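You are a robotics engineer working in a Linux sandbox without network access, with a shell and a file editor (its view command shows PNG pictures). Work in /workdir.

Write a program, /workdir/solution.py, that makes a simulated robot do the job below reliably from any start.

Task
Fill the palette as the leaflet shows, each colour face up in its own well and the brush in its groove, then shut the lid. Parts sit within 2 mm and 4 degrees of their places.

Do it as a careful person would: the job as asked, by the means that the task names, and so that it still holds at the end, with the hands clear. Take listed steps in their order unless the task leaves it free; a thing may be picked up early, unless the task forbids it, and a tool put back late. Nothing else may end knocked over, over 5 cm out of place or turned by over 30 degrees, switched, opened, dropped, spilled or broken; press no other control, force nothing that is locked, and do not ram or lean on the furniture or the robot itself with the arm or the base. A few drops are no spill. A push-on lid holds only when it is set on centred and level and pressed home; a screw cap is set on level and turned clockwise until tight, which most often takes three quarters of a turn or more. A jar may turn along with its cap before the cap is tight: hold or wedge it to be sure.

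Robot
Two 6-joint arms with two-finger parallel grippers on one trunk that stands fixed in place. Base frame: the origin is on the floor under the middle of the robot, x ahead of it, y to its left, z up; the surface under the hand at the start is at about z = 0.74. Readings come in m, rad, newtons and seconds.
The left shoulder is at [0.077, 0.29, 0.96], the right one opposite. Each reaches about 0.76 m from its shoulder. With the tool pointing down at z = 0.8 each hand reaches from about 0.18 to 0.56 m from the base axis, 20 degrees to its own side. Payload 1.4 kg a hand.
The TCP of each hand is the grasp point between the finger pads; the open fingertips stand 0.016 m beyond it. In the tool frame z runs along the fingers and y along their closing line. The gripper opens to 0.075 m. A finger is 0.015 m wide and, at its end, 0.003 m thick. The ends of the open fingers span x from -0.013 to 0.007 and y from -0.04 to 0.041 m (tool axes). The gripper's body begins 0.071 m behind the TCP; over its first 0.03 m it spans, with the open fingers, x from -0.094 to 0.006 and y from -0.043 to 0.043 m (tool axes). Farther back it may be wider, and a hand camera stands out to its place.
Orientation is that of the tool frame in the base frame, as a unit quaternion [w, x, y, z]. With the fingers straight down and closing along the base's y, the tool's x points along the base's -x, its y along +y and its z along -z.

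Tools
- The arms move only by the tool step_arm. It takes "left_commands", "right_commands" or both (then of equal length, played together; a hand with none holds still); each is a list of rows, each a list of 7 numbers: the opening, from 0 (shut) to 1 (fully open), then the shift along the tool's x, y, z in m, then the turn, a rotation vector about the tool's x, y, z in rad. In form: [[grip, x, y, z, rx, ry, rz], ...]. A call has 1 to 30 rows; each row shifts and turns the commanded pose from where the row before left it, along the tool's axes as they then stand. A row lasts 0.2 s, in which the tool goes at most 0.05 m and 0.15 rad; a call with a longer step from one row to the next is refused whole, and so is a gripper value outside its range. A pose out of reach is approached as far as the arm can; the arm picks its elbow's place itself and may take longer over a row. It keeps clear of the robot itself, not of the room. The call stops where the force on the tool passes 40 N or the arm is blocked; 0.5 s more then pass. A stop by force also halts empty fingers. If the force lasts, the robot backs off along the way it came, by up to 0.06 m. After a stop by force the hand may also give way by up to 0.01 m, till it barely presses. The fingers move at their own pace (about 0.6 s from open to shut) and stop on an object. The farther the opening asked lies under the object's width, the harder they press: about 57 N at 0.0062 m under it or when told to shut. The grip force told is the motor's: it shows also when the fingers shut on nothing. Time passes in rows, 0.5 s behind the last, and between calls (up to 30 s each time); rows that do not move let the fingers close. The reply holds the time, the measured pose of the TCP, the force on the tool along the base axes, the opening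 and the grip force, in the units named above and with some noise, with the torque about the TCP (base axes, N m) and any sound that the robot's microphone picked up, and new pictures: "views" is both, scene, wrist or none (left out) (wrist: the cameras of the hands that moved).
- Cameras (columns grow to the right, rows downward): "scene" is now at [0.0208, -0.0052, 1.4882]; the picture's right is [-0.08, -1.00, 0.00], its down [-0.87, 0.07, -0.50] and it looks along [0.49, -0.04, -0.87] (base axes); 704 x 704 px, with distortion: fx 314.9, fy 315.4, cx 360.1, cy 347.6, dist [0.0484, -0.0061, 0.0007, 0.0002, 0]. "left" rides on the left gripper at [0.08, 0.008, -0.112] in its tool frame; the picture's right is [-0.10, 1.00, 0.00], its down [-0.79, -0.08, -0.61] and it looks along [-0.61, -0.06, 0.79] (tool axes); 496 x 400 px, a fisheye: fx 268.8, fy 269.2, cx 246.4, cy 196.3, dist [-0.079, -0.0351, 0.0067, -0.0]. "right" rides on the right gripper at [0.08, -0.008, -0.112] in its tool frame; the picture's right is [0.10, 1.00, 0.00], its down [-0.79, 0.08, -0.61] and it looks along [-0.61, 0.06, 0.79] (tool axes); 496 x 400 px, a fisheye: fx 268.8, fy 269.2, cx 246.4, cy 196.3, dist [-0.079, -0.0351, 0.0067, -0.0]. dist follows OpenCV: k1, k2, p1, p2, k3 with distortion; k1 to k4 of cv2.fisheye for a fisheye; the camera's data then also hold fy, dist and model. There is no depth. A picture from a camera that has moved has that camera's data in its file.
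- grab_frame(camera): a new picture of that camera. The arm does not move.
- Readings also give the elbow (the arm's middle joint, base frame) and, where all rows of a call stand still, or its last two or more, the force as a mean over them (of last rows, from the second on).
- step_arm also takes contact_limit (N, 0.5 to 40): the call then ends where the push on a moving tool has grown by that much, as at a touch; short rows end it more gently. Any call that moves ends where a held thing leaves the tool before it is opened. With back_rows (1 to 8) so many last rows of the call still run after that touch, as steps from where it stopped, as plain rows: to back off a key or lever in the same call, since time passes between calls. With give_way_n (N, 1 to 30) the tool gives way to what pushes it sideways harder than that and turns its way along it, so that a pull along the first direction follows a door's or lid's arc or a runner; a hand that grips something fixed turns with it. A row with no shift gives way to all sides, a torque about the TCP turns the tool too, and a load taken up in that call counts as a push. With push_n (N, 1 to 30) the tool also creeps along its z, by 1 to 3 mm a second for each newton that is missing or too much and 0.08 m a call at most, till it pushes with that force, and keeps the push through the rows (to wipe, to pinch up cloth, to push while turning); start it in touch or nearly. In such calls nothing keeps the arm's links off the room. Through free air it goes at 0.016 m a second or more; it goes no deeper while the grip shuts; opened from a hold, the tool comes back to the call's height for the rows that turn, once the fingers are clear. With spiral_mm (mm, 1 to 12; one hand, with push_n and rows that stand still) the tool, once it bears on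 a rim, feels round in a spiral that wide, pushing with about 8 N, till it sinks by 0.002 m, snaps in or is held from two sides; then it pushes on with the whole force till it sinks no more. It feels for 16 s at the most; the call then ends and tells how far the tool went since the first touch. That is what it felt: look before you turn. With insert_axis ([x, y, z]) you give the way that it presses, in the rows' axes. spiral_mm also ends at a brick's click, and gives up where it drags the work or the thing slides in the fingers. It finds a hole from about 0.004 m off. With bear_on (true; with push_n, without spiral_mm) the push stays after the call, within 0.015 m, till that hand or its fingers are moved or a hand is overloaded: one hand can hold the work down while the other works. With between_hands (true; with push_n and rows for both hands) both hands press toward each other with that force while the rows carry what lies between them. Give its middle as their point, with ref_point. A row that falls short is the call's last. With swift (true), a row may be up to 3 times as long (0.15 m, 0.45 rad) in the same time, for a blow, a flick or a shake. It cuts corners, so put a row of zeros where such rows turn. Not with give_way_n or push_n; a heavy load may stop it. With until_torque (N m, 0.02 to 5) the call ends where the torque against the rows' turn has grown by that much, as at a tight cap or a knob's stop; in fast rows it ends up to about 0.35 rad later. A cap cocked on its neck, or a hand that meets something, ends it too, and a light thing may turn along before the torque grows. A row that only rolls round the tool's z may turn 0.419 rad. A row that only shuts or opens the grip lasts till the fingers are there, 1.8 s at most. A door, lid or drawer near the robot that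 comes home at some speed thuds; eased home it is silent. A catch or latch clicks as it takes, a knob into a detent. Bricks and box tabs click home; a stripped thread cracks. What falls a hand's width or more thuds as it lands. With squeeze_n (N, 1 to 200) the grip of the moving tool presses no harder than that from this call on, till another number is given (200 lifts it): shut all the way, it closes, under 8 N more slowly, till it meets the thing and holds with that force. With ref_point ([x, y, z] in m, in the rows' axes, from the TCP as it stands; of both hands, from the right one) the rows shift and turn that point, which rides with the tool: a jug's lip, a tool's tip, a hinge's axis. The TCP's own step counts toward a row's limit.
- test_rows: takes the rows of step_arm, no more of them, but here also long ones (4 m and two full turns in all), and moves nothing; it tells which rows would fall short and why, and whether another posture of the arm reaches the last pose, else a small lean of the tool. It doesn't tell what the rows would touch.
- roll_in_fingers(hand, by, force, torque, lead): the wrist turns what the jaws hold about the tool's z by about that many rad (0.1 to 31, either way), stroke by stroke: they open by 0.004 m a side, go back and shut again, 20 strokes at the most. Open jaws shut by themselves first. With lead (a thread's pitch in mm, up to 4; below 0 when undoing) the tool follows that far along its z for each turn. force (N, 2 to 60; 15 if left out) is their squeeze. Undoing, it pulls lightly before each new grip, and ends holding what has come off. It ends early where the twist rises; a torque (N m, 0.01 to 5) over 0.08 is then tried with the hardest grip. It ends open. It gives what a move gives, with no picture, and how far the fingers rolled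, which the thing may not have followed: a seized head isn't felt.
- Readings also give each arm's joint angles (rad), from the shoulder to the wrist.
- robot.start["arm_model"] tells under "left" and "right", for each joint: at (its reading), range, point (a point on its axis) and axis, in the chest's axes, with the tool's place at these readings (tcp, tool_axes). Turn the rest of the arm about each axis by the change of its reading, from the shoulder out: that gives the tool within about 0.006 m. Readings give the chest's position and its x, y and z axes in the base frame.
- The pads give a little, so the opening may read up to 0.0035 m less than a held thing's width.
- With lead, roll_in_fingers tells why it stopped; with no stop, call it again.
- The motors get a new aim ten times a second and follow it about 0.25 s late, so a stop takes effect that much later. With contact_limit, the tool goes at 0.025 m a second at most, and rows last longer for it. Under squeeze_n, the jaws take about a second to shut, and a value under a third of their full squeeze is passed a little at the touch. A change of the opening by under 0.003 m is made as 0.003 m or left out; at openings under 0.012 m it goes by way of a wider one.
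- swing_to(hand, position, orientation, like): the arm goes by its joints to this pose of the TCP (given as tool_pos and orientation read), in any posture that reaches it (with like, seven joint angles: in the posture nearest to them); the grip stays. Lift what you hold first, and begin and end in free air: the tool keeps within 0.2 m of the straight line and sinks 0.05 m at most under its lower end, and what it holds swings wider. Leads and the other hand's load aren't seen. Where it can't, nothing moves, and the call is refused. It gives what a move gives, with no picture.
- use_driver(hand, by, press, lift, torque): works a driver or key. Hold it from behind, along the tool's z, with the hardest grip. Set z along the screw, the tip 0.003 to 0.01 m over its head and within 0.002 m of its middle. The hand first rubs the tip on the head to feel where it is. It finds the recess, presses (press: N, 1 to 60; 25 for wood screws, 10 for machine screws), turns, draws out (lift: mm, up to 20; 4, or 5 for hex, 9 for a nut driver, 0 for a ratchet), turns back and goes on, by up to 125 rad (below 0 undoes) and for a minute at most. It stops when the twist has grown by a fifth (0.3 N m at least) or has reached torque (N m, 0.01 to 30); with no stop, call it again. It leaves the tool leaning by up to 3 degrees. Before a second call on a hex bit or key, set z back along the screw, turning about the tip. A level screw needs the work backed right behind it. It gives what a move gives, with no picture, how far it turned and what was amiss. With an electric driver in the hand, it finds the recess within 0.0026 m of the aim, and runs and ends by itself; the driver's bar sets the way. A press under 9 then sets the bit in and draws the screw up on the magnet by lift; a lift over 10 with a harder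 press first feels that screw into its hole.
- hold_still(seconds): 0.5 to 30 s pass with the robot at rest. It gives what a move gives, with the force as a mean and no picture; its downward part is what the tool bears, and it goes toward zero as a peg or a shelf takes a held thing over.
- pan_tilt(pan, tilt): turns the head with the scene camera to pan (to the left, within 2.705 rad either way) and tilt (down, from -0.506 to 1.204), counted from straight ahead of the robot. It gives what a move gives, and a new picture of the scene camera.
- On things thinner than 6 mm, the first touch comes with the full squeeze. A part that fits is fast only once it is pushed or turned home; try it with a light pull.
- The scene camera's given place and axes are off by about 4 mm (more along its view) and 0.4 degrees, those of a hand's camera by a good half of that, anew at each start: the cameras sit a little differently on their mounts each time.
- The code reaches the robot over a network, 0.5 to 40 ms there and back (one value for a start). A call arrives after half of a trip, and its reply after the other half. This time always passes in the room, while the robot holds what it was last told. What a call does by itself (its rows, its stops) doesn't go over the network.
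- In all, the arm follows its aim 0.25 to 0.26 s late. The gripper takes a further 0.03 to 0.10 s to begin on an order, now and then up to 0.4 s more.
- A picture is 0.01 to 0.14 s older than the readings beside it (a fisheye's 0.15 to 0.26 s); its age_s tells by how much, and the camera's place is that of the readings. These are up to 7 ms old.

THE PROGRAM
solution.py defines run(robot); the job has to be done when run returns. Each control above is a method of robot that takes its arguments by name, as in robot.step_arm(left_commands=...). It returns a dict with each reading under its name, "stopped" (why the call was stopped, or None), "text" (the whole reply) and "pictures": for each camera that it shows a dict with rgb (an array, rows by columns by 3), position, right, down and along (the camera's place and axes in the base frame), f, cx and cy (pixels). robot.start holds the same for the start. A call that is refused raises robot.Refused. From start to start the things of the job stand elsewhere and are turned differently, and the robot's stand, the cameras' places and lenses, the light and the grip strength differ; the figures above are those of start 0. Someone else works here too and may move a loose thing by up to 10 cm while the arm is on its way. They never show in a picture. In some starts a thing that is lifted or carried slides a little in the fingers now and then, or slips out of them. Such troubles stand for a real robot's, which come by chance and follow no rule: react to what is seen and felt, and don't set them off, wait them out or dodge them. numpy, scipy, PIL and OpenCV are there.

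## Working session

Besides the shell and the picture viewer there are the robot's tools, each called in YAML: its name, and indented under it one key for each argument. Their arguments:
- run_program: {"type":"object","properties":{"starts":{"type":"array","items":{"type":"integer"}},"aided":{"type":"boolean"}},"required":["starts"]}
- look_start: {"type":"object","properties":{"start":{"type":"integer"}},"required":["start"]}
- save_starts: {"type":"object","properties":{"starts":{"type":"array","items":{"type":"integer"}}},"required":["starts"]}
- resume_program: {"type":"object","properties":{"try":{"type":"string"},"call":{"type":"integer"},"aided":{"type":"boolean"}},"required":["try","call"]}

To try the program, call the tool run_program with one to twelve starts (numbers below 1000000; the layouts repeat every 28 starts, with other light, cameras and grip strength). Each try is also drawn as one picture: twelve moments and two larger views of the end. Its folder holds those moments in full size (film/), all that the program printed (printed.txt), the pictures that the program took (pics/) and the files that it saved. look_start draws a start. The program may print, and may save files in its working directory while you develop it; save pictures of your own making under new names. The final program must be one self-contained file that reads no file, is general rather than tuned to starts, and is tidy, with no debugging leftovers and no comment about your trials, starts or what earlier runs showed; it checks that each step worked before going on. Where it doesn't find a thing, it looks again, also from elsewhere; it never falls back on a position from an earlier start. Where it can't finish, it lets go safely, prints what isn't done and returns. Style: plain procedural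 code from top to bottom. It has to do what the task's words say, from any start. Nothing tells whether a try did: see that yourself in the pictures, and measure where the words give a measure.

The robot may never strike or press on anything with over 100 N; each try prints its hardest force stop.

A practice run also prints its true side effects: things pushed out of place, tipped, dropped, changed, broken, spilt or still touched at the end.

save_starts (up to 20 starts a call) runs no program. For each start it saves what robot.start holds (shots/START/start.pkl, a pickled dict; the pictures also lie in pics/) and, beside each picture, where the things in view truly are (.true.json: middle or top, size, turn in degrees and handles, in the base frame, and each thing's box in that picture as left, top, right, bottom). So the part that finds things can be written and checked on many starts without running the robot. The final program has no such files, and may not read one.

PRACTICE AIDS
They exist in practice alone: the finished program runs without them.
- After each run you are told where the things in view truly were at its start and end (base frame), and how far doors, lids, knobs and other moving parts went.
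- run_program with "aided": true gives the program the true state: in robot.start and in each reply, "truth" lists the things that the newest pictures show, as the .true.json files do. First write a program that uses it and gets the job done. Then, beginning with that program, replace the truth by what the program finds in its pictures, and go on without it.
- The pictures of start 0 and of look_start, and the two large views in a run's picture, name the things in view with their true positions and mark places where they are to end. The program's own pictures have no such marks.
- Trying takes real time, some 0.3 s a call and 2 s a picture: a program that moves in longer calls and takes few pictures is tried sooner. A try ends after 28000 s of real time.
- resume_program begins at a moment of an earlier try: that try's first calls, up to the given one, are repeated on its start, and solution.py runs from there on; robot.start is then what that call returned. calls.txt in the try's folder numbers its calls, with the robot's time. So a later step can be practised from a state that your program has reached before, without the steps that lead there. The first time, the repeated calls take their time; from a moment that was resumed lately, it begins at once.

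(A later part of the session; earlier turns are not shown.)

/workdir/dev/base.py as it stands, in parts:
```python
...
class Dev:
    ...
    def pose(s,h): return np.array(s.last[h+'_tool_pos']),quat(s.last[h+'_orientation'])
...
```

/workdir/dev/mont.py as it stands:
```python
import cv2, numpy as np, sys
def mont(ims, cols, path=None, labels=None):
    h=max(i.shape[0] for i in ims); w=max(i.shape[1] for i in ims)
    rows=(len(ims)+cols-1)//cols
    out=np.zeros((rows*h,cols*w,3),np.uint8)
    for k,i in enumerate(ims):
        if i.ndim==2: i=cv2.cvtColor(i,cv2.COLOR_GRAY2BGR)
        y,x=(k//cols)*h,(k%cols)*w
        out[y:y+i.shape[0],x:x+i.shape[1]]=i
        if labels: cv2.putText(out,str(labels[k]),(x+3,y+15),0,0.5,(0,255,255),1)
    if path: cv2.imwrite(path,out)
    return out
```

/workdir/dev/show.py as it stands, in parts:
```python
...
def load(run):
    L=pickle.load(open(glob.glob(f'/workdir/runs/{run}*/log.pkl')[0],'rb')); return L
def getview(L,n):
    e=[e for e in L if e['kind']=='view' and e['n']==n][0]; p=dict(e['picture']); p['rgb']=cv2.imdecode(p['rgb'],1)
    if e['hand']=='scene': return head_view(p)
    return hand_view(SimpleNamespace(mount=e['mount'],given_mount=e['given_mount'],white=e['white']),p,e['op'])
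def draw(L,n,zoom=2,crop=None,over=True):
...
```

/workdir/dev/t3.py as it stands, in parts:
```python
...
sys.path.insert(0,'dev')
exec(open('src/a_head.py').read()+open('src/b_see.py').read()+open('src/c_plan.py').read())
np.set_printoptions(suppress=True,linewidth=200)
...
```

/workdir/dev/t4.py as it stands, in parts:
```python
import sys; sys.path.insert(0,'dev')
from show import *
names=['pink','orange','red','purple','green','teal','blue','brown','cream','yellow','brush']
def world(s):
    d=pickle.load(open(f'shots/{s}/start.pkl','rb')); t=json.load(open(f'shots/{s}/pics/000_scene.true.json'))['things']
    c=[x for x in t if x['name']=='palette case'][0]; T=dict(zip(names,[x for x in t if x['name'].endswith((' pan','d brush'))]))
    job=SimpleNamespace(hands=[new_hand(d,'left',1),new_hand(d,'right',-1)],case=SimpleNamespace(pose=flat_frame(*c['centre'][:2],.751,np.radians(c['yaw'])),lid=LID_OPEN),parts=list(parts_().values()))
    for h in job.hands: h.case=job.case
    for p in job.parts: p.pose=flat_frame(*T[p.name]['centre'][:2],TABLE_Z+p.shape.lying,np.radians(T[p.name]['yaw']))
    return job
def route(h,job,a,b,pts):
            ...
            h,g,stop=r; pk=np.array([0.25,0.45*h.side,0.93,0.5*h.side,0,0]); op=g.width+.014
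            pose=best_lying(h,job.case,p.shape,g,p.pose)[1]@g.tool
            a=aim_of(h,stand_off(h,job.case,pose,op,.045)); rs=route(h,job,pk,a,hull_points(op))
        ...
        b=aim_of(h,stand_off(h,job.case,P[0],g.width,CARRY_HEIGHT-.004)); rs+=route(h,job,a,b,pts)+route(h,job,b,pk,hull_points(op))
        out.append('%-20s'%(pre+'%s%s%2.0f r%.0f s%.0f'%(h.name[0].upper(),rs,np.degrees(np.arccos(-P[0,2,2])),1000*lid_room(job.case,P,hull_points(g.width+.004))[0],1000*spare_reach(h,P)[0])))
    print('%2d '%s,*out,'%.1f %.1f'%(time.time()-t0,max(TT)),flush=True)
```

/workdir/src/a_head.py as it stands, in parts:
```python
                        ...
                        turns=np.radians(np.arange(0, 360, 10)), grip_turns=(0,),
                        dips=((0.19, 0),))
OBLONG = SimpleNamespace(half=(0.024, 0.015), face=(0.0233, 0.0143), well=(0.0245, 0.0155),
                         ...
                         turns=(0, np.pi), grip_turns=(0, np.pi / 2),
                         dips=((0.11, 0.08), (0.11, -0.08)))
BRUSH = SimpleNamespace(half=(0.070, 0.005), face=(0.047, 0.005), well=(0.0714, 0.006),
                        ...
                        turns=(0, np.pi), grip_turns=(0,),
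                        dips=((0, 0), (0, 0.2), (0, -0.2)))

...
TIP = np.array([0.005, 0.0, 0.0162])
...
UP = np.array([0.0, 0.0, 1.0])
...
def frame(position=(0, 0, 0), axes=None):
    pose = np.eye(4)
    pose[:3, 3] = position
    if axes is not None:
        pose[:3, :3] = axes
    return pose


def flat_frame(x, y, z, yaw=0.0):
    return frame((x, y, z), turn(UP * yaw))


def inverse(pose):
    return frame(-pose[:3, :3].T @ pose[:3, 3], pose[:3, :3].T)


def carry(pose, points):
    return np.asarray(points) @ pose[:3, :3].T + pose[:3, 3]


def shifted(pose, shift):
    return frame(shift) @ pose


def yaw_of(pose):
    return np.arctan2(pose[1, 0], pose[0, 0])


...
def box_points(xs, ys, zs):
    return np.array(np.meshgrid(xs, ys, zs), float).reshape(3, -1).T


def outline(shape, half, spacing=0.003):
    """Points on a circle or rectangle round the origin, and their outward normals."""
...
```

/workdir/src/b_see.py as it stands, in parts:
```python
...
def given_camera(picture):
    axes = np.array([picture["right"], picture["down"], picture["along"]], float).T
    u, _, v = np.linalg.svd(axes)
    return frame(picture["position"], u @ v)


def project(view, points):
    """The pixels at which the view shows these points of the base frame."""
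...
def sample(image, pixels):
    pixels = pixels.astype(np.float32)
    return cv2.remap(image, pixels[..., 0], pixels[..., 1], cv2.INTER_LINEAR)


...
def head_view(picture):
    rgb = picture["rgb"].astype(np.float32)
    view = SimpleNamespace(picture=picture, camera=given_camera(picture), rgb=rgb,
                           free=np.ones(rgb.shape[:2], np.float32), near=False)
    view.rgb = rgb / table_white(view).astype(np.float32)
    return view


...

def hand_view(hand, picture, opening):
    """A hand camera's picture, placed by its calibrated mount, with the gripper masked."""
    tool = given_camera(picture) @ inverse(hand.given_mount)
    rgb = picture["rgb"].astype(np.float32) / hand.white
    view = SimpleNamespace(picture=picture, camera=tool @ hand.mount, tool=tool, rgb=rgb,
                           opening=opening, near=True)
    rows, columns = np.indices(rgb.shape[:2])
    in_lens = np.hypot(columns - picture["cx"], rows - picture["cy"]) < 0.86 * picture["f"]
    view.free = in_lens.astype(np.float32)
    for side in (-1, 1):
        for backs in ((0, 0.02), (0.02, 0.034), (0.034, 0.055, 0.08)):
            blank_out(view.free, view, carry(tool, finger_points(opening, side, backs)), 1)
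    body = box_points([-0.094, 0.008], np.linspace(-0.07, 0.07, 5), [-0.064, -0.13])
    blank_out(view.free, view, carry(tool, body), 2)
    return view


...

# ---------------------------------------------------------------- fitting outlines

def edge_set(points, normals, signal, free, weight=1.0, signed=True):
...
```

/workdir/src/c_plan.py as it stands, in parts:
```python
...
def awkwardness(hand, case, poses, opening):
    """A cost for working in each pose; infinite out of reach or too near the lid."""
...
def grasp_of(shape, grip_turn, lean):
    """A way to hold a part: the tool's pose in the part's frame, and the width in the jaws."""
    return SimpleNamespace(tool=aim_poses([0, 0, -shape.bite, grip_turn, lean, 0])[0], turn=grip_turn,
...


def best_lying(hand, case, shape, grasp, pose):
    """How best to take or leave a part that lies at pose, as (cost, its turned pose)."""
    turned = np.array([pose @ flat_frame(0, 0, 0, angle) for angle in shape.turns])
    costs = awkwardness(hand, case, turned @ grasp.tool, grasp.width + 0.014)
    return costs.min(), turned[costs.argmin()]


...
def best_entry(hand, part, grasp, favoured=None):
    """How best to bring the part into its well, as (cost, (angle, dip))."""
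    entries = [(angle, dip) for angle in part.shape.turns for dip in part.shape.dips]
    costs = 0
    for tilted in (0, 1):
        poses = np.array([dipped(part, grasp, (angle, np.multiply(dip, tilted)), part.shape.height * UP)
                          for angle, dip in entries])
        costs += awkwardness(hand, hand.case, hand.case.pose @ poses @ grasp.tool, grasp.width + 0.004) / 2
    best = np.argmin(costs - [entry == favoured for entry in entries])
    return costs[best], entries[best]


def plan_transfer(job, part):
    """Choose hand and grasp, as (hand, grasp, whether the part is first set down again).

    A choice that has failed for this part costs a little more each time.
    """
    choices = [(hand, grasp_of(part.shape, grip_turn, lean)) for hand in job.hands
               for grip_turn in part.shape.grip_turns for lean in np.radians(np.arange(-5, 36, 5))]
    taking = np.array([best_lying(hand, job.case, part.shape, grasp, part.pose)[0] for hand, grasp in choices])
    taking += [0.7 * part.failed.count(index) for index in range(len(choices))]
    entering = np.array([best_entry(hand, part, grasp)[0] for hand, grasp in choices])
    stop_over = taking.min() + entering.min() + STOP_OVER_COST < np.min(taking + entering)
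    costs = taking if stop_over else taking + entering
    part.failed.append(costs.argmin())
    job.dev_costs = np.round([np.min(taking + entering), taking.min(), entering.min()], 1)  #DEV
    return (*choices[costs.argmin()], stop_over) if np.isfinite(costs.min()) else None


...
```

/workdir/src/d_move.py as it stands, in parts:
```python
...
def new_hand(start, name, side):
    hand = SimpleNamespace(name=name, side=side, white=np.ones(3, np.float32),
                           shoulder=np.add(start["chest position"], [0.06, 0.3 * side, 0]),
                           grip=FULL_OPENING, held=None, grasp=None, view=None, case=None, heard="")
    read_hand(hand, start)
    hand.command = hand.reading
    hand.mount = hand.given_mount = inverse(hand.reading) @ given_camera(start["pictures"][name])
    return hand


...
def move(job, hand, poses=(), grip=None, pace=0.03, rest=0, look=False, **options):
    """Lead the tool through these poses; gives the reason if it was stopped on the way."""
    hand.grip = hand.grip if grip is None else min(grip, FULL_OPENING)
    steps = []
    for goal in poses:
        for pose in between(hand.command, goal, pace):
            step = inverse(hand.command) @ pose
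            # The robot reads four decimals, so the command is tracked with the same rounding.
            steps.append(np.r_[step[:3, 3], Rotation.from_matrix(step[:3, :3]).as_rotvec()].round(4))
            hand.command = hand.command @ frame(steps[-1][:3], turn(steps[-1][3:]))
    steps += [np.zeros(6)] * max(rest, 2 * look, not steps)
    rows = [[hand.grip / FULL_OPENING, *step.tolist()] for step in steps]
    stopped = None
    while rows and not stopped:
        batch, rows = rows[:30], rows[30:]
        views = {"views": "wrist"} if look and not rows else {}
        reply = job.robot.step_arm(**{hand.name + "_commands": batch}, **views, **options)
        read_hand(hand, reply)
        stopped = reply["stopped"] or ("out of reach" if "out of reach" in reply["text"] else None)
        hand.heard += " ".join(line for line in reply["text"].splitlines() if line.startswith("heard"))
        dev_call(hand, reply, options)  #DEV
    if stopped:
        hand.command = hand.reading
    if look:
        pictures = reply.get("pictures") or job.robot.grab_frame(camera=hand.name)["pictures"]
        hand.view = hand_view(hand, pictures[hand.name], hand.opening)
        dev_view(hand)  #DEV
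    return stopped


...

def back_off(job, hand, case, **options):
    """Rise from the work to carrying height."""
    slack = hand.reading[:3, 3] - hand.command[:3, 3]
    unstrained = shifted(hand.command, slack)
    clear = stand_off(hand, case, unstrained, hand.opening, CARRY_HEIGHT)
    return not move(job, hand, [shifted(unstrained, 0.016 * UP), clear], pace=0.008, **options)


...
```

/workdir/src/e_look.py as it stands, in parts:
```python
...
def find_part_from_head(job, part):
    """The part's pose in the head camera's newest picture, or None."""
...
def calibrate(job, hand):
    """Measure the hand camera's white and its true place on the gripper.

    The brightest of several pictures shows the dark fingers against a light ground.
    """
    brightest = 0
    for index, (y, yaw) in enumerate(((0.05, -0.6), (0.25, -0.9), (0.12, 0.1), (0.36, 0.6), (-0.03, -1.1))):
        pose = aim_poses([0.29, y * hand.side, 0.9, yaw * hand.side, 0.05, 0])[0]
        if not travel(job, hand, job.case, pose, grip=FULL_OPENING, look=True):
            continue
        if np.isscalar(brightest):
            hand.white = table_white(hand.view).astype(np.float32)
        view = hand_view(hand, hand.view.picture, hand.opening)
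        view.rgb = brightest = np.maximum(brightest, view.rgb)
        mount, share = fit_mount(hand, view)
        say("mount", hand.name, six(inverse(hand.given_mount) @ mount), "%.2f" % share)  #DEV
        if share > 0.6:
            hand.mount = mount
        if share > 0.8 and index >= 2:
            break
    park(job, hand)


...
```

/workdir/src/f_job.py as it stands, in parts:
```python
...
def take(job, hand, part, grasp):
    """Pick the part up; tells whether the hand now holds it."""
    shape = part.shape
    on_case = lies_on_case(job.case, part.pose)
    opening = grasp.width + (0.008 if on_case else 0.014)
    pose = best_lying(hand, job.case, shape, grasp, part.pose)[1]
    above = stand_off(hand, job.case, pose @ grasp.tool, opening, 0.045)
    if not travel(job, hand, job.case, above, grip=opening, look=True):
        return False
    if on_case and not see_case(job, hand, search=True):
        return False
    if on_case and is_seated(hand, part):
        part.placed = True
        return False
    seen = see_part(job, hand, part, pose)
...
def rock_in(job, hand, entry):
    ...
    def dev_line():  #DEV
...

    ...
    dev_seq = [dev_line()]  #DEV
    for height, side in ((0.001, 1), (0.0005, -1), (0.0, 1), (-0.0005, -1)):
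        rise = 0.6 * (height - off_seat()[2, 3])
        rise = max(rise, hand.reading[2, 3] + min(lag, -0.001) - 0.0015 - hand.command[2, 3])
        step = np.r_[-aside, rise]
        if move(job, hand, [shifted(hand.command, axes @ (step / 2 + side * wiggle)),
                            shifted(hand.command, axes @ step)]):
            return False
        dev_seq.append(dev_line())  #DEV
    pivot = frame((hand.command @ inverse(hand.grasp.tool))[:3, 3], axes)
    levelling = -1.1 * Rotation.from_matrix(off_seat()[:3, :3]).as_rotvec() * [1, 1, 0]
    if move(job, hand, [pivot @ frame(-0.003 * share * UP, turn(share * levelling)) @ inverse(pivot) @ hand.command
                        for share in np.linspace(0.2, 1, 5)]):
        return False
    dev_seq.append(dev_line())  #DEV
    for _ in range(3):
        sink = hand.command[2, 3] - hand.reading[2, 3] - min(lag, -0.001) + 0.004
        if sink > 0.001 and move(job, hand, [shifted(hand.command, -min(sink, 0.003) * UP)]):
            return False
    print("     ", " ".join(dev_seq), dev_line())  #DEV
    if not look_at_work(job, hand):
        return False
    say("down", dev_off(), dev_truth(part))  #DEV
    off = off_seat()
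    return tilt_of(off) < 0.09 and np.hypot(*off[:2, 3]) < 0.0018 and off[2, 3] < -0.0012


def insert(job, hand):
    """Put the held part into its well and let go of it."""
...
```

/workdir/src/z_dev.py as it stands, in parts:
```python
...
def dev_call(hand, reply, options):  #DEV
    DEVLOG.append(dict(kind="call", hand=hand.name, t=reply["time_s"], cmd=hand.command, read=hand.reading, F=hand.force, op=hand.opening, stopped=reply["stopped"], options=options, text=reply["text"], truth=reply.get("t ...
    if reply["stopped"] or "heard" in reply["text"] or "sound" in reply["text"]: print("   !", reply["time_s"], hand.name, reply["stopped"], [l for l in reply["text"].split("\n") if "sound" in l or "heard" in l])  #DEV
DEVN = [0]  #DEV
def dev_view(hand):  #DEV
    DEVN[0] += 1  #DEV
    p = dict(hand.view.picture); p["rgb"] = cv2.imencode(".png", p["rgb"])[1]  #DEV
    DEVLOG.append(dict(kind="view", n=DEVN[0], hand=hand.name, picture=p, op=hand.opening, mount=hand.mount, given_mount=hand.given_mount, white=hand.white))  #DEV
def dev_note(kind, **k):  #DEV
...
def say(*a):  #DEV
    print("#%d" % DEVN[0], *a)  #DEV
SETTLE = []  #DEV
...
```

View /workdir/view/a.png

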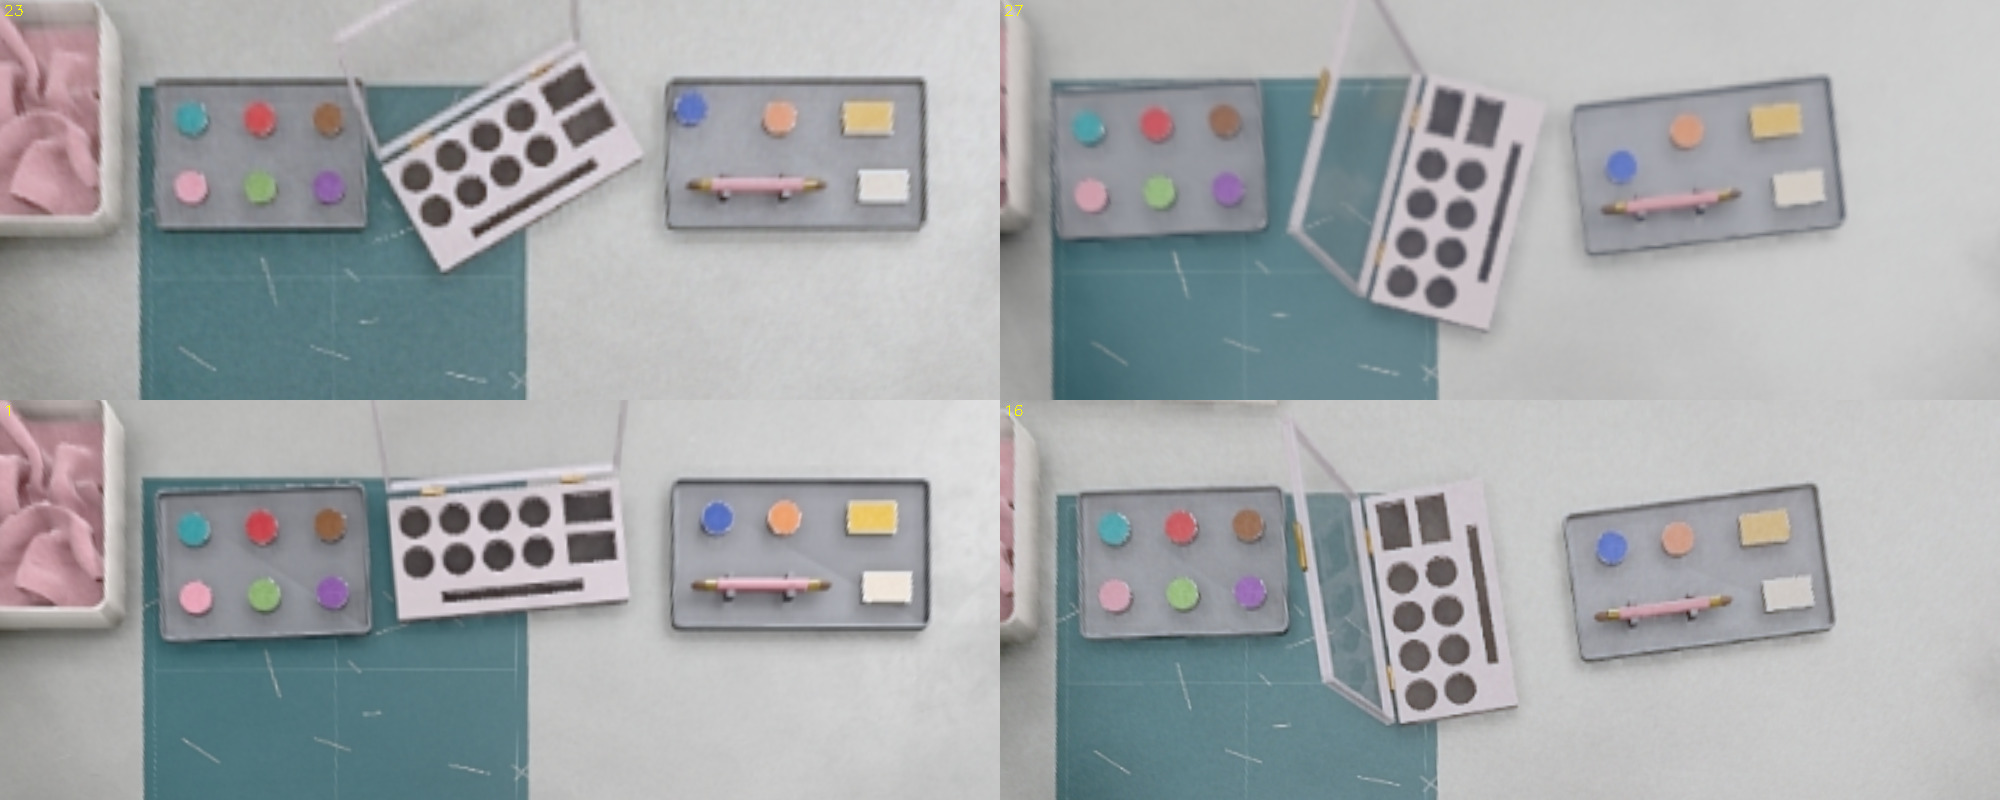

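```bash
cd /workdir && python - <<'EOF'
import re
def sub(f,a,b,n=1):
    s=open(f).read(); assert s.count(a)>=1,(f,a); open(f,'w').write(s.replace(a,b) if n==0 else s.replace(a,b,n))
sub('src/b_see.py','''def hand_view(hand, picture, opening):
    """A hand camera's picture, placed by its calibrated mount, with the gripper masked."""
    tool = given_camera(picture) @ inverse(hand.given_mount)
''','''def hand_view(hand, picture):
    """A hand camera's picture, placed by its calibrated mount, with the gripper masked."""
    tool, opening = hand.reading, hand.opening
''')
sub('src/d_move.py','hand_view(hand, pictures[hand.name], hand.opening)','hand_view(hand, pictures[hand.name])')
sub('src/d_move.py','    hand.mount = hand.given_mount = inverse(hand.reading) @ given_camera(start["pictures"][name])\n','    hand.mount = inverse(hand.reading) @ given_camera(start["pictures"][name])\n    hand.given_mount = hand.mount  #DEV\n')
sub('src/e_look.py','hand_view(hand, hand.view.picture, hand.opening)','hand_view(hand, hand.view.picture)')
sub('src/z_dev.py','given_mount=hand.given_mount, white','given_mount=hand.given_mount, reading=hand.reading, white')
sub('dev/show.py',"return hand_view(SimpleNamespace(mount=e['mount'],given_mount=e['given_mount'],white=e['white']),p,e['op'])","return hand_view(SimpleNamespace(mount=e['mount'],reading=e['reading'] if 'reading' in e else given_camera(p)@inverse(e['given_mount']),opening=e['op'],white=e['white']),p)")
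sub('src/z_dev.py','''    print("#%d" % DEVN[0], *a)  #DEV''','''    with open("dev.txt", "a") as f: print("#%d" % DEVN[0], *a, file=f)  #DEV''')
sub('src/z_dev.py','print("   !", reply','say("   !", reply')
sub('src/f_job.py','print("     ", " ".join(dev_seq)','say("     ", " ".join(dev_seq)')
sub('dev/x_ins.py','print(','say(',0)

# clutter
sub('src/b_see.py','''# ---------------------------------------------------------------- fitting outlines
''','''def clutter(view, part, tools, width):
    """For each pose of the tool, how much the ground under its open fingers differs from the rest."""
    def colours(points):
        return sample(view.rgb, project(view, points)[None])[0]

    ring = outline(part.shape, np.add(part.shape.half, 0.01))[0]
    ground = np.median(colours(carry(part.pose, ring)), 0)
    outward = width / 2 + np.array([0.005, 0.008, 0.011, 0.014])
    feet = box_points([-0.005, 0.002, 0.009], np.r_[-outward, outward], [TIP[2]])
    under = colours(np.vstack([carry(tool, feet) for tool in tools])).reshape(len(tools), -1, 3)
    return np.clip(abs(under - ground).max(-1) / ground.mean() - 0.08, 0, 0.25).mean(1)


# ---------------------------------------------------------------- fitting outlines
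''')
sub('src/c_plan.py','''def best_lying(hand, case, shape, grasp, pose):
    """How best to take or leave a part that lies at pose, as (cost, its turned pose)."""
    turned = np.array([pose @ flat_frame(0, 0, 0, angle) for angle in shape.turns])
    costs = awkwardness(hand, case, turned @ grasp.tool, grasp.width + 0.014)
    return costs.min(), turned[costs.argmin()]
''','''def best_taking(job, hand, part, grasp):
    """How best to take the part, as (cost, its turned pose). Ways like failed ones cost more."""
    turned = np.array([part.pose @ flat_frame(0, 0, 0, angle) for angle in part.shape.turns])
    tools = turned @ grasp.tool
    costs = awkwardness(hand, job.case, tools, grasp.width + 0.014)
    costs += 40 * clutter(job.scene, part, tools, grasp.width)
    for failed in part.failed:
        apart = Rotation.from_matrix(failed[:3, :3].T @ tools[:, :3, :3]).magnitude()
        costs += 1.5 * np.exp(-(apart / 0.35) ** 2)
    return costs.min(), turned[costs.argmin()]
''')
sub('src/c_plan.py','''    """Choose hand and grasp, as (hand, grasp, whether the part is first set down again).

    A choice that has failed for this part costs a little more each time.
    """
''','''    """Choose hand and grasp, as (hand, grasp, whether the part is first set down again)."""
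''')
sub('src/c_plan.py','''best_lying(hand, job.case, part.shape, grasp, part.pose)[0] for hand, grasp in choices])
    taking += [0.7 * part.failed.count(index) for index in range(len(choices))]
''','''best_taking(job, hand, part, grasp)[0] for hand, grasp in choices])
''')
sub('src/c_plan.py','    part.failed.append(costs.argmin())\n','')
sub('src/f_job.py','''    pose = best_lying(hand, job.case, shape, grasp, part.pose)[1]
''','''    pose = best_taking(job, hand, part, grasp)[1]
    part.failed.append(pose @ grasp.tool)
''')
sub('src/a_head.py','dips=((0.11, 0.08), (0.11, -0.08))','dips=((0.08, 0.11), (0.08, -0.11), (-0.08, 0.11), (-0.08, -0.11))')
sub('src/a_head.py','dips=((0, 0), (0, 0.2), (0, -0.2))','dips=((0.04, 0),)')

sub('src/f_job.py','''    pivot = frame((hand.command @ inverse(hand.grasp.tool))[:3, 3], axes)
''','''    if bear_down(job, hand, min(lag, -0.001) - 0.004):
        return False
    dev_seq.append("P" + dev_line())  #DEV
    pivot = frame((hand.command @ inverse(hand.grasp.tool))[:3, 3], axes)
''')
sub('src/f_job.py','''    dev_seq.append(dev_line())  #DEV
    for _ in range(3):
        sink = hand.command[2, 3] - hand.reading[2, 3] - min(lag, -0.001) + 0.004
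        if sink > 0.001 and move(job, hand, [shifted(hand.command, -min(sink, 0.003) * UP)]):
            return False
''','''    dev_seq.append("L" + dev_line())  #DEV
    if bear_down(job, hand, min(lag, -0.001) - 0.004):
        return False
''')
sub('src/d_move.py','''def back_off(''','''def bear_down(job, hand, depth):
    """Lower the command till it lies at depth from the reading; gives the reason if stopped."""
    for _ in range(3):
        sink = hand.command[2, 3] - hand.reading[2, 3] - depth
        stopped = sink > 0.001 and move(job, hand, [shifted(hand.command, -min(sink, 0.003) * UP)])
        if stopped:
            return stopped
    return None


def back_off(''')
EOF
cat > dev/t8.py <<'EOF'
import sys; sys.path.insert(0,'dev')
from t4 import *
for run,s in (('018_start23',23),('016_start27',27),('015_start1',1),('015_start16',16)):
    L=load(run); n=[e['n'] for e in L if e['kind']=='view' and e['hand']=='scene'][0]
    job=world(s); job.scene=getview(L,n)
    for p in job.parts:
        p.pose=None; p.pose=find_part_from_head(job,p)
        for gt in p.shape.grip_turns:
            g=grasp_of(p.shape,gt,0.2)
            tools=np.array([p.pose@flat_frame(0,0,0,a) for a in p.shape.turns])@g.tool
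            print(s,'%-7s'%p.name,' '.join('%3.1f'%c for c in (40*clutter(job.scene,p,tools,g.width))[:18]))
EOF
python dev/t8.py; rm -f dev.txt
```

```text
23 purple  0.2 0.2 0.2 0.2 0.2 0.1 0.2 0.2 0.3 0.2 0.2 0.1 0.1 0.1 0.2 0.2 0.3 0.4
23 red     0.3 0.1 0.1 0.1 0.2 0.2 0.2 0.3 0.3 0.4 0.4 0.6 0.8 1.0 1.1 0.8 0.7 0.3
23 orange  0.0 0.1 0.2 0.4 0.5 0.5 0.5 0.4 0.3 0.3 0.3 0.2 0.1 0.0 0.0 0.0 0.0 0.1
23 pink    0.1 0.2 0.4 0.4 0.5 0.7 0.5 0.5 0.4 0.4 0.4 0.5 0.5 0.7 0.5 0.5 0.2 0.2
23 brown   0.6 0.6 0.5 0.3 0.2 0.1 0.0 0.1 0.1 0.1 0.2 0.2 0.2 0.4 0.5 0.4 0.6 0.6
23 blue    4.8 4.9 4.6 4.2 4.2 3.9 3.6 3.7 4.0 4.4 4.7 4.8 4.6 4.4 4.8 5.4 5.2 5.2
23 teal    0.1 0.2 0.3 0.2 0.2 0.1 0.3 0.2 0.1 0.2 0.1 0.2 0.2 0.3 0.3 0.4 0.5 0.3
23 green   0.1 0.1 0.1 0.2 0.3 0.5 0.5 0.6 0.5 0.5 0.2 0.3 0.2 0.2 0.2 0.3 0.1 0.1
23 yellow  1.7 1.7
23 yellow  0.3 0.2
23 cream   0.6 0.6
23 cream   1.2 0.9
23 brush   4.4 4.6
27 purple  0.1 0.1 0.0 0.0 0.0 0.0 0.1 0.2 0.4 0.6 0.8 1.0 1.1 1.2 1.0 0.8 0.5 0.2
27 red     0.0 0.0 0.0 0.0 0.0 0.0 0.0 0.0 0.1 0.1 0.2 0.3 0.4 0.4 0.4 0.3 0.2 0.1
27 orange  0.0 0.0 0.0 0.1 0.3 0.3 0.3 0.3 0.2 0.1 0.1 0.0 0.0 0.0 0.0 0.0 0.0 0.0
27 pink    0.0 0.2 0.3 0.3 0.3 0.4 0.4 0.4 0.5 0.4 0.4 0.4 0.4 0.3 0.4 0.4 0.3 0.2
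27 brown   0.4 0.3 0.1 0.1 0.0 0.0 0.0 0.0 0.0 0.0 0.0 0.1 0.1 0.1 0.4 0.5 0.6 0.7
27 blue    0.0 0.0 0.0 0.1 0.1 0.2 0.2 0.3 0.5 0.6 0.6 0.6 0.3 0.1 0.0 0.0 0.0 0.0
27 teal    0.0 0.1 0.1 0.1 0.0 0.0 0.0 0.0 0.1 0.1 0.1 0.1 0.2 0.1 0.2 0.2 0.2 0.2
27 green   0.0 0.0 0.0 0.0 0.1 0.2 0.2 0.3 0.3 0.4 0.5 0.4 0.5 0.4 0.4 0.2 0.2 0.0
27 yellow  0.6 0.4
27 yellow  0.5 0.4
27 cream   0.8 0.8
27 cream   0.8 0.6
27 brush   3.0 3.3
1 purple  1.2 0.7 0.6 0.1 0.1 0.2 0.3 0.3 0.6 0.6 1.0 0.7 0.9 0.8 1.0 1.5 1.7 1.9
1 red     0.1 0.1 0.2 0.2 0.3 0.3 0.3 0.4 0.3 0.4 0.5 0.5 0.7 0.7 0.7 0.5 0.3 0.2
1 orange  0.3 0.6 0.6 1.0 1.0 0.9 1.1 0.9 0.8 0.3 0.2 0.1 0.0 0.0 0.0 0.1 0.1 0.1
1 pink    0.3 0.5 0.7 0.6 0.5 0.6 0.6 0.5 0.5 0.5 0.4 0.3 0.3 0.2 0.3 0.2 0.3 0.3
1 brown   0.1 0.2 0.3 0.3 0.3 0.3 0.2 0.2 0.1 0.1 0.1 0.1 0.2 0.2 0.1 0.0 0.0 0.1
1 blue    0.0 0.0 0.2 0.5 0.7 0.8 0.9 1.0 0.5 0.3 0.1 0.0 0.0 0.0 0.0 0.0 0.0 0.0
1 teal    0.8 0.7 0.4 0.3 0.2 0.1 0.1 0.2 0.2 0.2 0.2 0.3 0.3 0.3 0.5 0.6 0.6 0.7
1 green   0.0 0.1 0.1 0.3 0.4 0.6 0.8 1.0 1.3 1.3 1.4 1.3 1.1 0.9 0.5 0.4 0.2 0.1
1 yellow  0.9 0.9
1 yellow  0.5 0.6
1 cream   0.8 0.9
1 cream   1.9 1.7
1 brush   4.6 4.7
16 purple  0.4 0.2 0.2 0.0 0.0 0.0 0.0 0.0 0.0 0.0 0.0 0.0 0.0 0.1 0.2 0.4 0.5 0.7
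16 red     0.1 0.0 0.1 0.0 0.0 0.0 0.0 0.1 0.2 0.2 0.3 0.2 0.2 0.1 0.2 0.2 0.2 0.1
16 orange  0.0 0.0 0.0 0.1 0.1 0.2 0.2 0.2 0.2 0.1 0.0 0.0 0.0 0.0 0.0 0.0 0.0 0.0
16 pink    0.0 0.1 0.3 0.2 0.1 0.3 0.2 0.4 0.2 0.3 0.1 0.2 0.1 0.0 0.2 0.1 0.2 0.1
16 brown   0.2 0.2 0.2 0.2 0.1 0.0 0.1 0.0 0.0 0.0 0.1 0.2 0.3 0.9 0.9 1.3 1.0 0.6
16 blue    0.2 0.2 0.2 0.2 0.3 0.3 0.4 0.3 0.4 0.1 0.1 0.0 0.0 0.0 0.1 0.1 0.0 0.0
16 teal    0.2 0.3 0.3 0.2 0.1 0.0 0.1 0.1 0.2 0.2 0.2 0.1 0.1 0.1 0.2 0.2 0.4 0.4
16 green   0.1 0.1 0.0 0.0 0.0 0.1 0.2 0.3 0.4 0.6 0.4 0.5 0.4 0.3 0.4 0.4 0.4 0.4
16 yellow  0.6 0.8
16 yellow  0.3 0.1
16 cream   0.3 0.5
16 cream   1.6 1.4
16 brush   3.1 3.3
```

```bash
cd /workdir && python - <<'EOF'
def sub(f,a,b,n=1):
    s=open(f).read(); assert s.count(a)>=1,(f,a); open(f,'w').write(s.replace(a,b) if n==0 else s.replace(a,b,n))
sub('src/b_see.py','np.array([0.005, 0.008, 0.011, 0.014])','np.array([0.006, 0.008, 0.010, 0.012])')
sub('src/c_plan.py','costs += 40 * clutter(','costs += 30 * clutter(')
sub('src/c_plan.py','grasp.width + 0.014','grasp.width + 0.012')
sub('src/f_job.py','(0.008 if on_case else 0.014)','(0.008 if on_case else 0.012)')
sub('src/a_head.py','dips=((0.19, 0),)','dips=((0.19, 0), (0, 0.17), (0, -0.17), (-0.17, 0))')
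sub('src/c_plan.py','''    costs = 0
    for tilted''','''    costs = np.array([0.25 * part.shape.dips.index(dip) for _, dip in entries])
    for tilted''')
sub('dev/t4.py',"best_lying(h,job.case,p.shape,g,p.pose)","best_taking(job,h,p,g)",0)
sub('dev/t4.py',"    for h in job.hands: h.case=job.case\n","    for h in job.hands: h.case=job.case\n    job.scene=head_view(d['pictures']['scene']); job.scene.rgb=np.ones_like(job.scene.rgb)\n")
sub('dev/t4.py',"""'%s%s%2.0f r%.0f s%.0f'%(h.name[0].upper(),rs,""","""'%s%s%d %2.0f r%.0f s%.0f'%(h.name[0].upper(),rs,p.shape.dips.index(e[1]),""")
EOF
cat >> dev/t4.py <<'EOF'
EOF
sed -i 's/^from show import \*/from show import */' dev/t4.py
(python dev/t4.py "range(0,14)" > /tmp/a.txt &  python dev/t4.py "range(14,28)" > /tmp/b.txt; wait); cat /tmp/a.txt /tmp/b.txt | cut -c1-260
```

```text
    purple               red                  orange               pink                 brown                blue                 teal                 green                yellow               cream                brush               
 0  L-^-3 15 r16 s20     L-^-3 15 r16 s36     R---1 10 r10 s35     L---1 11 r15 s82     L-^-3 15 r43 s28     R---0  6 r47 s52     L-^-0 11 r43 s77     L---0  6 r47 s80     R---0 16 r48 s62     R---0 30 r21 s60     R---0  2 r83 s67     4.2 0.3
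 1  R---1 31 r20 s116    L---1 31 r20 s37     R---1 31 r20 s77     L---1 11 r15 s29     L---1 18 r47 s37     R---0  6 r28 s34     L---0  6 r46 s48     L---0  6 r47 s66     R---0  8 r37 s40     R---0  6 r10 s24     R---0  2 r83 s51     3.0 0.0
 2  L-^-3 15 r14 s33     L-^-0 16 r8 s72      R---1 11 r11 s61     L-^-1 11 r15 s55     L-^-3 15 r51 s26     R---1 11 r33 s44     L-^-0 11 r40 s65     L-^-0  6 r47 s73     r-->L---0 35 r48 s31 r-->L---0 30 r10 s33 R---0 12 r82 s44     5.7 0.5
 3  L-^-0 11 r8 s65      L-^-1 10 r10 s32     R---1 22 r10 s31     L-^-1 11 r15 s55     L-^-0 16 r43 s51     R---1 27 r48 s30     L-^-0  6 r47 s71     L-^-0  6 r47 s78     r-->L---0 25 r48 s25 r-->L---0 21 r10 s37 R---0 27 r79 s32     4.8 0.3
 4  R---1 31 r20 s64     l-->R---1 31 r20 s56 R---1 31 r20 s44     L---2 31 r18 s45     l-->R---1 11 r48 s37 R---2 11 r49 s20     L---1 27 r49 s22     L---1 22 r48 s33     R---0  6 r49 s46     R---0 30 r21 s67     R---0  2 r83 s26     3.4 0.1
 5  R---3 15 r16 s42     L---1 31 r20 s31     R-^-3 15 r16 s43     L---1 31 r20 s26     L---1 22 r37 s30     R-^-0  6 r47 s83     L---1 22 r36 s25     L---1 27 r37 s37     R-^-0  8 r37 s98     R-^-1  8 r10 s105    R-^-0  3 r81 s63     4.1 0.4
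 6  L---1 31 r20 s66     L-^-1 10 r10 s82     r-->L---1 10 r10 s86 L---1 11 r15 s27     L---0  6 r42 s53     R---1 22 r36 s51     L---0  6 r47 s79     L---0  6 r47 s85     R---1 11 r48 s60     R---0 30 r21 s89     R---0 12 r82 s33     3.2 0.1
 7  L---2 31 r20 s55     L---1 31 r20 s26     R---1 31 r20 s64     L---1 11 r15 s27     L---1 22 r48 s47     R---0  6 r36 s19     L---0  6 r30 s39     L---0  6 r40 s44     R---0  8 r37 s26     R---0  6 r10 s25     R---0  2 r83 s38     2.8 0.0
 8  L-^-3 15 r16 s34     L-^-3 15 r16 s33     R---1 31 r20 s59     L-^-1 11 r15 s76     L-^-1 18 r48 s32     R---1 11 r40 s30     L-^-0 11 r46 s88     L-^-0  6 r47 s85     r-->L---0 30 r48 s41 r-->L---0 25 r10 s31 R---0  7 r82 s32     5.0 0.3
 9  R---3 15 r16 s37     l-->R---3 15 r16 s28 R-^-2 27 r10 s35     l-->R---2 31 r10 s19 l-->R---0 16 r42 s75 R-^-3 15 r47 s29     l-->R---0 31 r47 s66 R---1 31 r27 s30     R-^-0  8 r37 s68     R-^-1  8 r10 s75     R---0 12 r82 s40     4.5 0.2
10  L-^-3 15 r14 s35     L-^-0 16 r8 s78      R---3 15 r16 s39     L-^-1 11 r15 s54     L-^-0 26 r38 s66     R---1 18 r48 s60     L-^-0 11 r46 s68     L-^-0  6 r47 s74     r-->L---0 35 r48 s35 r-->L---0 30 r10 s39 R---0 12 r82 s37     5.5 0.6
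11  L---1 27 r10 s29     L---3 15 r16 s25     r-->L---3 15 r16 s31 L---1 11 r15 s81     l-->L---1 27 r48 s29 r-->L---1 18 r48 s31 L---0 16 r40 s66     L---0  6 r40 s69     r-->L---0 40 r48 s49 r-->L---0 40 r9 s39  r-->L---0 17 r81 s36 4.3 0.1
12  l-->R---2 31 r20 s49 L-^-3 15 r16 s27     R---1 31 r20 s49     L---1 11 r15 s49     l-^>R---1 22 r48 s40 R---1 11 r40 s32     L-^-0 21 r47 s76     L-^-0 11 r36 s73     R---3 26 r50 s20     R---1 40 r23 s36     R---0 12 r82 s36     4.6 0.3
13  R---3 20 r9 s32      l-->R---0 36 r9 s52  R-^-0 46 r9 s52      NONE                 l-->R---1 27 r31 s56 R-^-1 31 r24 s39     l-->R---1 36 r22 s24 NONE                 R-^-0 21 r36 s73     R-^-1 16 r10 s45     r-->R---0 37 r77 s34 5.2 0.2
    purple               red                  orange               pink                 brown                blue                 teal                 green                yellow               cream                brush               
14  L---1 31 r20 s54     L---1 31 r20 s69     R---1 31 r20 s75     L---1 11 r10 s33     L---0  6 r47 s23     R-^-2 10 r50 s57     L---0  6 r47 s39     L---0  6 r47 s43     R-^-0  8 r37 s69     R-^-1  8 r10 s85     R-^-0  2 r83 s41     3.5 0.2
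15  R---3 15 r16 s79     l-->R---3 15 r16 s69 R-^-3 15 r16 s56     l-->R---3 15 r16 s40 R---1 27 r31 s150    R-^-0  6 r47 s79     l-->R---0 11 r41 s73 R---1 27 r31 s103    R-^-0  8 r37 s103    R-^-1  8 r10 s99     R-^-0 27 r79 s143    5.7 0.3
16  L-^-3 15 r16 s22     L-^-3 15 r16 s39     R---1 11 r11 s68     L-^-1 11 r15 s69     L-^-0 11 r46 s69     R---0 21 r40 s61     L-^-0  6 r47 s82     L-^-0  6 r47 s89     r-->L---0 16 r48 s24 r-->L---0 11 r10 s29 R---0 12 r82 s47     5.3 0.3
17  l-->R---3 15 r16 s38 l-->R---2 11 r8 s65  R-^-0 21 r7 s68      l-->R---0 31 r9 s66  l-->R---0 11 r46 s79 R-^-3 10 r42 s29     l-->R---0 26 r38 s75 l-->R---1 27 r31 s51 R-^-0  8 r37 s89     R-^-1  8 r10 s75     R-^-0 27 r79 s96     6.6 0.4
18  L---1 31 r20 s36     L---1 31 r20 s36     R-^-3 15 r16 s24     L---1 31 r20 s25     L---1 22 r36 s31     R-^-0 16 r42 s73     L---1 22 r36 s27     L---1 27 r37 s36     R-^-0  8 r37 s79     R-^-1  8 r10 s87     R---0 27 r79 s134    3.4 0.2
19  L---1 31 r20 s75     L---1 31 r20 s72     r-->L---1 31 r20 s65 L---1 31 r20 s55     L---0  6 r46 s26     r-->L---1 11 r48 s42 L---1 11 r48 s34     L---1 11 r48 s26     R-^-0 11 r37 s52     R-^-0  6 r7 s27      R---0 22 r80 s43     3.6 0.1
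20  L---1 31 r20 s47     L---1 31 r20 s73     R---1 31 r20 s113    L---1 11 r13 s30     L---1 11 r49 s56     R-^-0  6 r46 s65     L---0  6 r47 s65     L---0  6 r47 s72     R---0  8 r37 s70     R---1  8 r10 s91     R---0  2 r83 s70     3.0 0.1
21  L-^-3 15 r16 s13     L-^-3 15 r16 s32     R---2 31 r20 s48     L---1 11 r15 s73     L-^-1 22 r48 s28     R---1 27 r49 s47     L-^-0 16 r46 s85     L-^-0  6 r47 s75     r-->L---0 35 r48 s34 r-->L---0 35 r9 s38  R---0 22 r80 s23     4.5 0.3
22  l-^>R---2 31 r20 s51 L-^-3 15 r16 s30     R---1 31 r20 s50     L-^-1 11 r15 s46     L-^-2 27 r31 s41     R---1 11 r33 s29     L-^-0 21 r45 s81     L-^-0 11 r46 s75     r-->R---0 35 r48 s45 r-->L---0 35 r9 s21  R---0 12 r82 s38     5.3 0.3
23  l-->R---1 11 r10 s23 L-^-3 15 r16 s35     R---1 11 r10 s25     L---1 11 r15 s82     l-->R---0  6 r47 s51 R---0  6 r47 s44     L---0 11 r43 s68     L---0  6 r47 s76     R---0  8 r49 s66     R---0 30 r21 s91     R---0  2 r83 s49     3.7 0.1
24  L-^-1 11 r8 s71      L-^-3 15 r16 s48     R---1 31 r20 s53     L-^-1 11 r15 s80     L-^-0 21 r45 s85     R---1 11 r40 s33     L-^-0  6 r47 s80     L-^-0  6 r47 s90     r-->L---0 25 r48 s41 r-->L---0 21 r10 s32 R---0 12 r82 s40     5.1 0.4
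25  R---1 31 r20 s33     l-->R---1 31 r20 s37 R---1 31 r20 s38     L---1 11 r15 s56     l-->R---1 22 r37 s35 R---1 22 r36 s32     L---1 18 r48 s32     L---0 16 r34 s45     R---0 25 r48 s40     R---0 35 r22 s45     R---0  2 r83 s26     3.4 0.0
26  R---1 31 r20 s100    l-->R---1 31 r20 s79 R---1 31 r20 s55     l-->R---1 36 r19 s50 l-->R---0 11 r37 s37 R---2 11 r40 s35     l-->R---1 22 r36 s51 l-->R---1 27 r29 s41 R---0 21 r36 s54     R---0 30 r21 s116    R---0  7 r82 s42     4.3 0.1
27  L-^-3 15 r16 s41     L-^-3 15 r16 s57     R---1 10 r10 s65     L-^-1 11 r15 s86     L-^-0 11 r40 s69     R---0  6 r42 s46     L-^-0  6 r47 s88     L-^-0  6 r47 s97     R---0 25 r48 s28     R---0 35 r22 s35     R---0  2 r83 s54     4.8 0.4
```

```bash
cd /workdir && sed -i 's/np.radians(np.arange(-5, 36, 5))/np.radians(np.arange(-5, 46, 5))/' src/c_plan.py && python dev/t4.py "[13,9,17]" | cut -c1-260; python - <<'EOF'
import sys; sys.path.insert(0,'dev')
from t4 import *
for s in range(28):
    j=world(s); print(s,j.case.pose[:2,3].round(3),round(np.degrees(yaw_of(j.case.pose))),end=' | ')
EOF
```

```text
    purple               red                  orange               pink                 brown                blue                 teal                 green                yellow               cream                brush               
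13  R---3 20 r9 s32      l-->R---0 36 r9 s52  R-^-0 46 r9 s52      NONE                 l-->R---1 27 r31 s56 R-^-1 31 r24 s39     l-->R---1 36 r22 s24 l-->L----0 11 r46 s-183 R-^-0 21 r36 s73     R-^-1 16 r10 s45     r-->R---0 37 r77 s34 6.3 0.3
 9  R---3 15 r16 s37     l-->R---3 15 r16 s28 R-^-2 27 r10 s35     l-->R---2 31 r10 s19 l-->R---0 16 r42 s75 R-^-3 15 r47 s29     l-->R---0 31 r47 s66 R---1 31 r27 s30     R-^-0  8 r37 s68     R-^-1  8 r10 s75     R---0 12 r82 s40     5.3 0.2
17  l-->R---3 15 r16 s38 l-->R---2 11 r8 s65  R-^-0 21 r7 s68      l-->R---0 31 r9 s66  l-->R---0 11 r46 s79 R-^-3 10 r42 s29     l-->R---0 26 r38 s75 l-->R---1 27 r31 s51 R-^-0  8 r37 s89     R-^-1  8 r10 s75     R-^-0 27 r79 s96     7.2 0.4
0 [ 0.453 -0.021] -41 | 1 [ 0.466 -0.015] -85 | 2 [0.478 0.01 ] -3 | 3 [0.489 0.101] 22 | 4 [ 0.549 -0.081] -82 | 5 [ 0.416 -0.126] -142 | 6 [0.451 0.071] -78 | 7 [ 0.482 -0.014] -85 | 8 [0.466 0.033] -17 | 9 [ 0.523 -0.091] -143 | 10 [0.478 0.019] 1 | 11 [0.541 0.064] -41 | 12 [ 0.511 -0.012] -23 | 13 [ 0.587 -0.06 ] 176 | 14 [ 0.449 -0.025] -115 | 15 [ 0.446 -0.165] -170 | 16 [0.428 0.06 ] 9 | 17 [ 0.5   -0.115] 173 | 18 [ 0.471 -0.069] -138 | 19 [0.501 0.029] -131 | 20 [ 0.418 -0.029] -99 | 21 [0.515 0.046] -24 | 22 [ 0.503 -0.009] -14 | 23 [ 0.461 -0.022] -60 | 24 [0.454 0.056] -13 | 25 [ 0.536 -0.03 ] -60 | 26 [ 0.543 -0.121] -104 | 27 [0.412 0.043] -15 | 
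```

```bash
cd /workdir && python - <<'EOF'
import sys; sys.path.insert(0,'dev')
from show import *
for run in ('015_start1','015_start16','017_start20','017_start23','016_start20','016_start27'):
    L=load(run)
    print(run,[(e['n'],round(e['share'],2)) for e in L if e['kind']=='part' and e['name']=='cream'])
EOF
```

```text
015_start1 [(172, np.float64(1.0)), (173, np.float64(0.96)), (174, np.float64(0.92)), (175, np.float64(0.88)), (176, np.float64(0.98)), (177, np.float64(0.68)), (177, np.float64(0.66)), (179, np.float64(0.69)), (179, np.float64(0.69)), (181, np.float64(0.74)), (182, np.float64(0.98)), (183, np.float64(0.92)), (184, np.float64(0.92)), (185, np.float64(0.98)), (186, np.float64(0.9)), (187, np.float64(0.97)), (188, np.float64(0.99)), (190, np.float64(0.93)), (190, np.float64(0.91)), (191, np.float64(0.94)), (192, np.float64(0.85)), (193, np.float64(0.3)), (193, np.float64(0.29)), (195, np.float64(0.93)), (195, np.float64(0.93)), (196, np.float64(0.9)), (197, np.float64(0.8)), (198, np.float64(0.76)), (199, np.float64(0.85)), (202, np.float64(0.88))]
015_start16 [(324, np.float64(1.0)), (325, np.float64(0.97)), (326, np.float64(1.0)), (327, np.float64(0.96)), (328, np.float64(1.0)), (331, np.float64(0.96)), (332, np.float64(0.99)), (333, np.float64(0.98)), (334, np.float64(0.93)), (335, np.float64(0.94)), (336, np.float64(0.61)), (336, np.float64(1.0)), (337, np.float64(0.8)), (338, np.float64(0.93)), (339, np.float64(0.93)), (340, np.float64(0.88)), (341, np.float64(0.79)), (342, np.float64(0.82)), (343, np.float64(1.0)), (345, np.float64(0.91)), (345, np.float64(0.76)), (346, np.float64(0.72)), (347, np.float64(0.52)), (347, np.float64(0.76)), (348, np.float64(0.94)), (349, np.float64(0.81)), (351, np.float64(0.97)), (351, np.float64(0.78)), (352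, np.float64(0.74)), (353, np.float64(0.67)), (353, np.float64(0.96)), (354, np.float64(0.86)), (355, np.float64(0.89)), (356, np.float64(0.46)), (356, np.float64(0.46)), (359, np.float64(0.85))]
017_start20 []
017_start23 []
016_start20 []
016_start27 []
```

```bash
cd /workdir && python dev/show.py 015_start1 "[176,177,179,181,192,193]" 4 "(75,60)" && cp view/a.png view/b.png && python dev/show.py 015_start16 "[336,346,347,353,356,359]" 4 "(75,60)" && python - <<'EOF'
import cv2,numpy as np
a=cv2.imread('view/b.png');b=cv2.imread('view/a.png'); print(a.shape,b.shape)
cv2.imwrite('view/a.png',np.vstack([a,b]))
EOF
```

```text
(960, 1800, 3) (960, 1800, 3)
```

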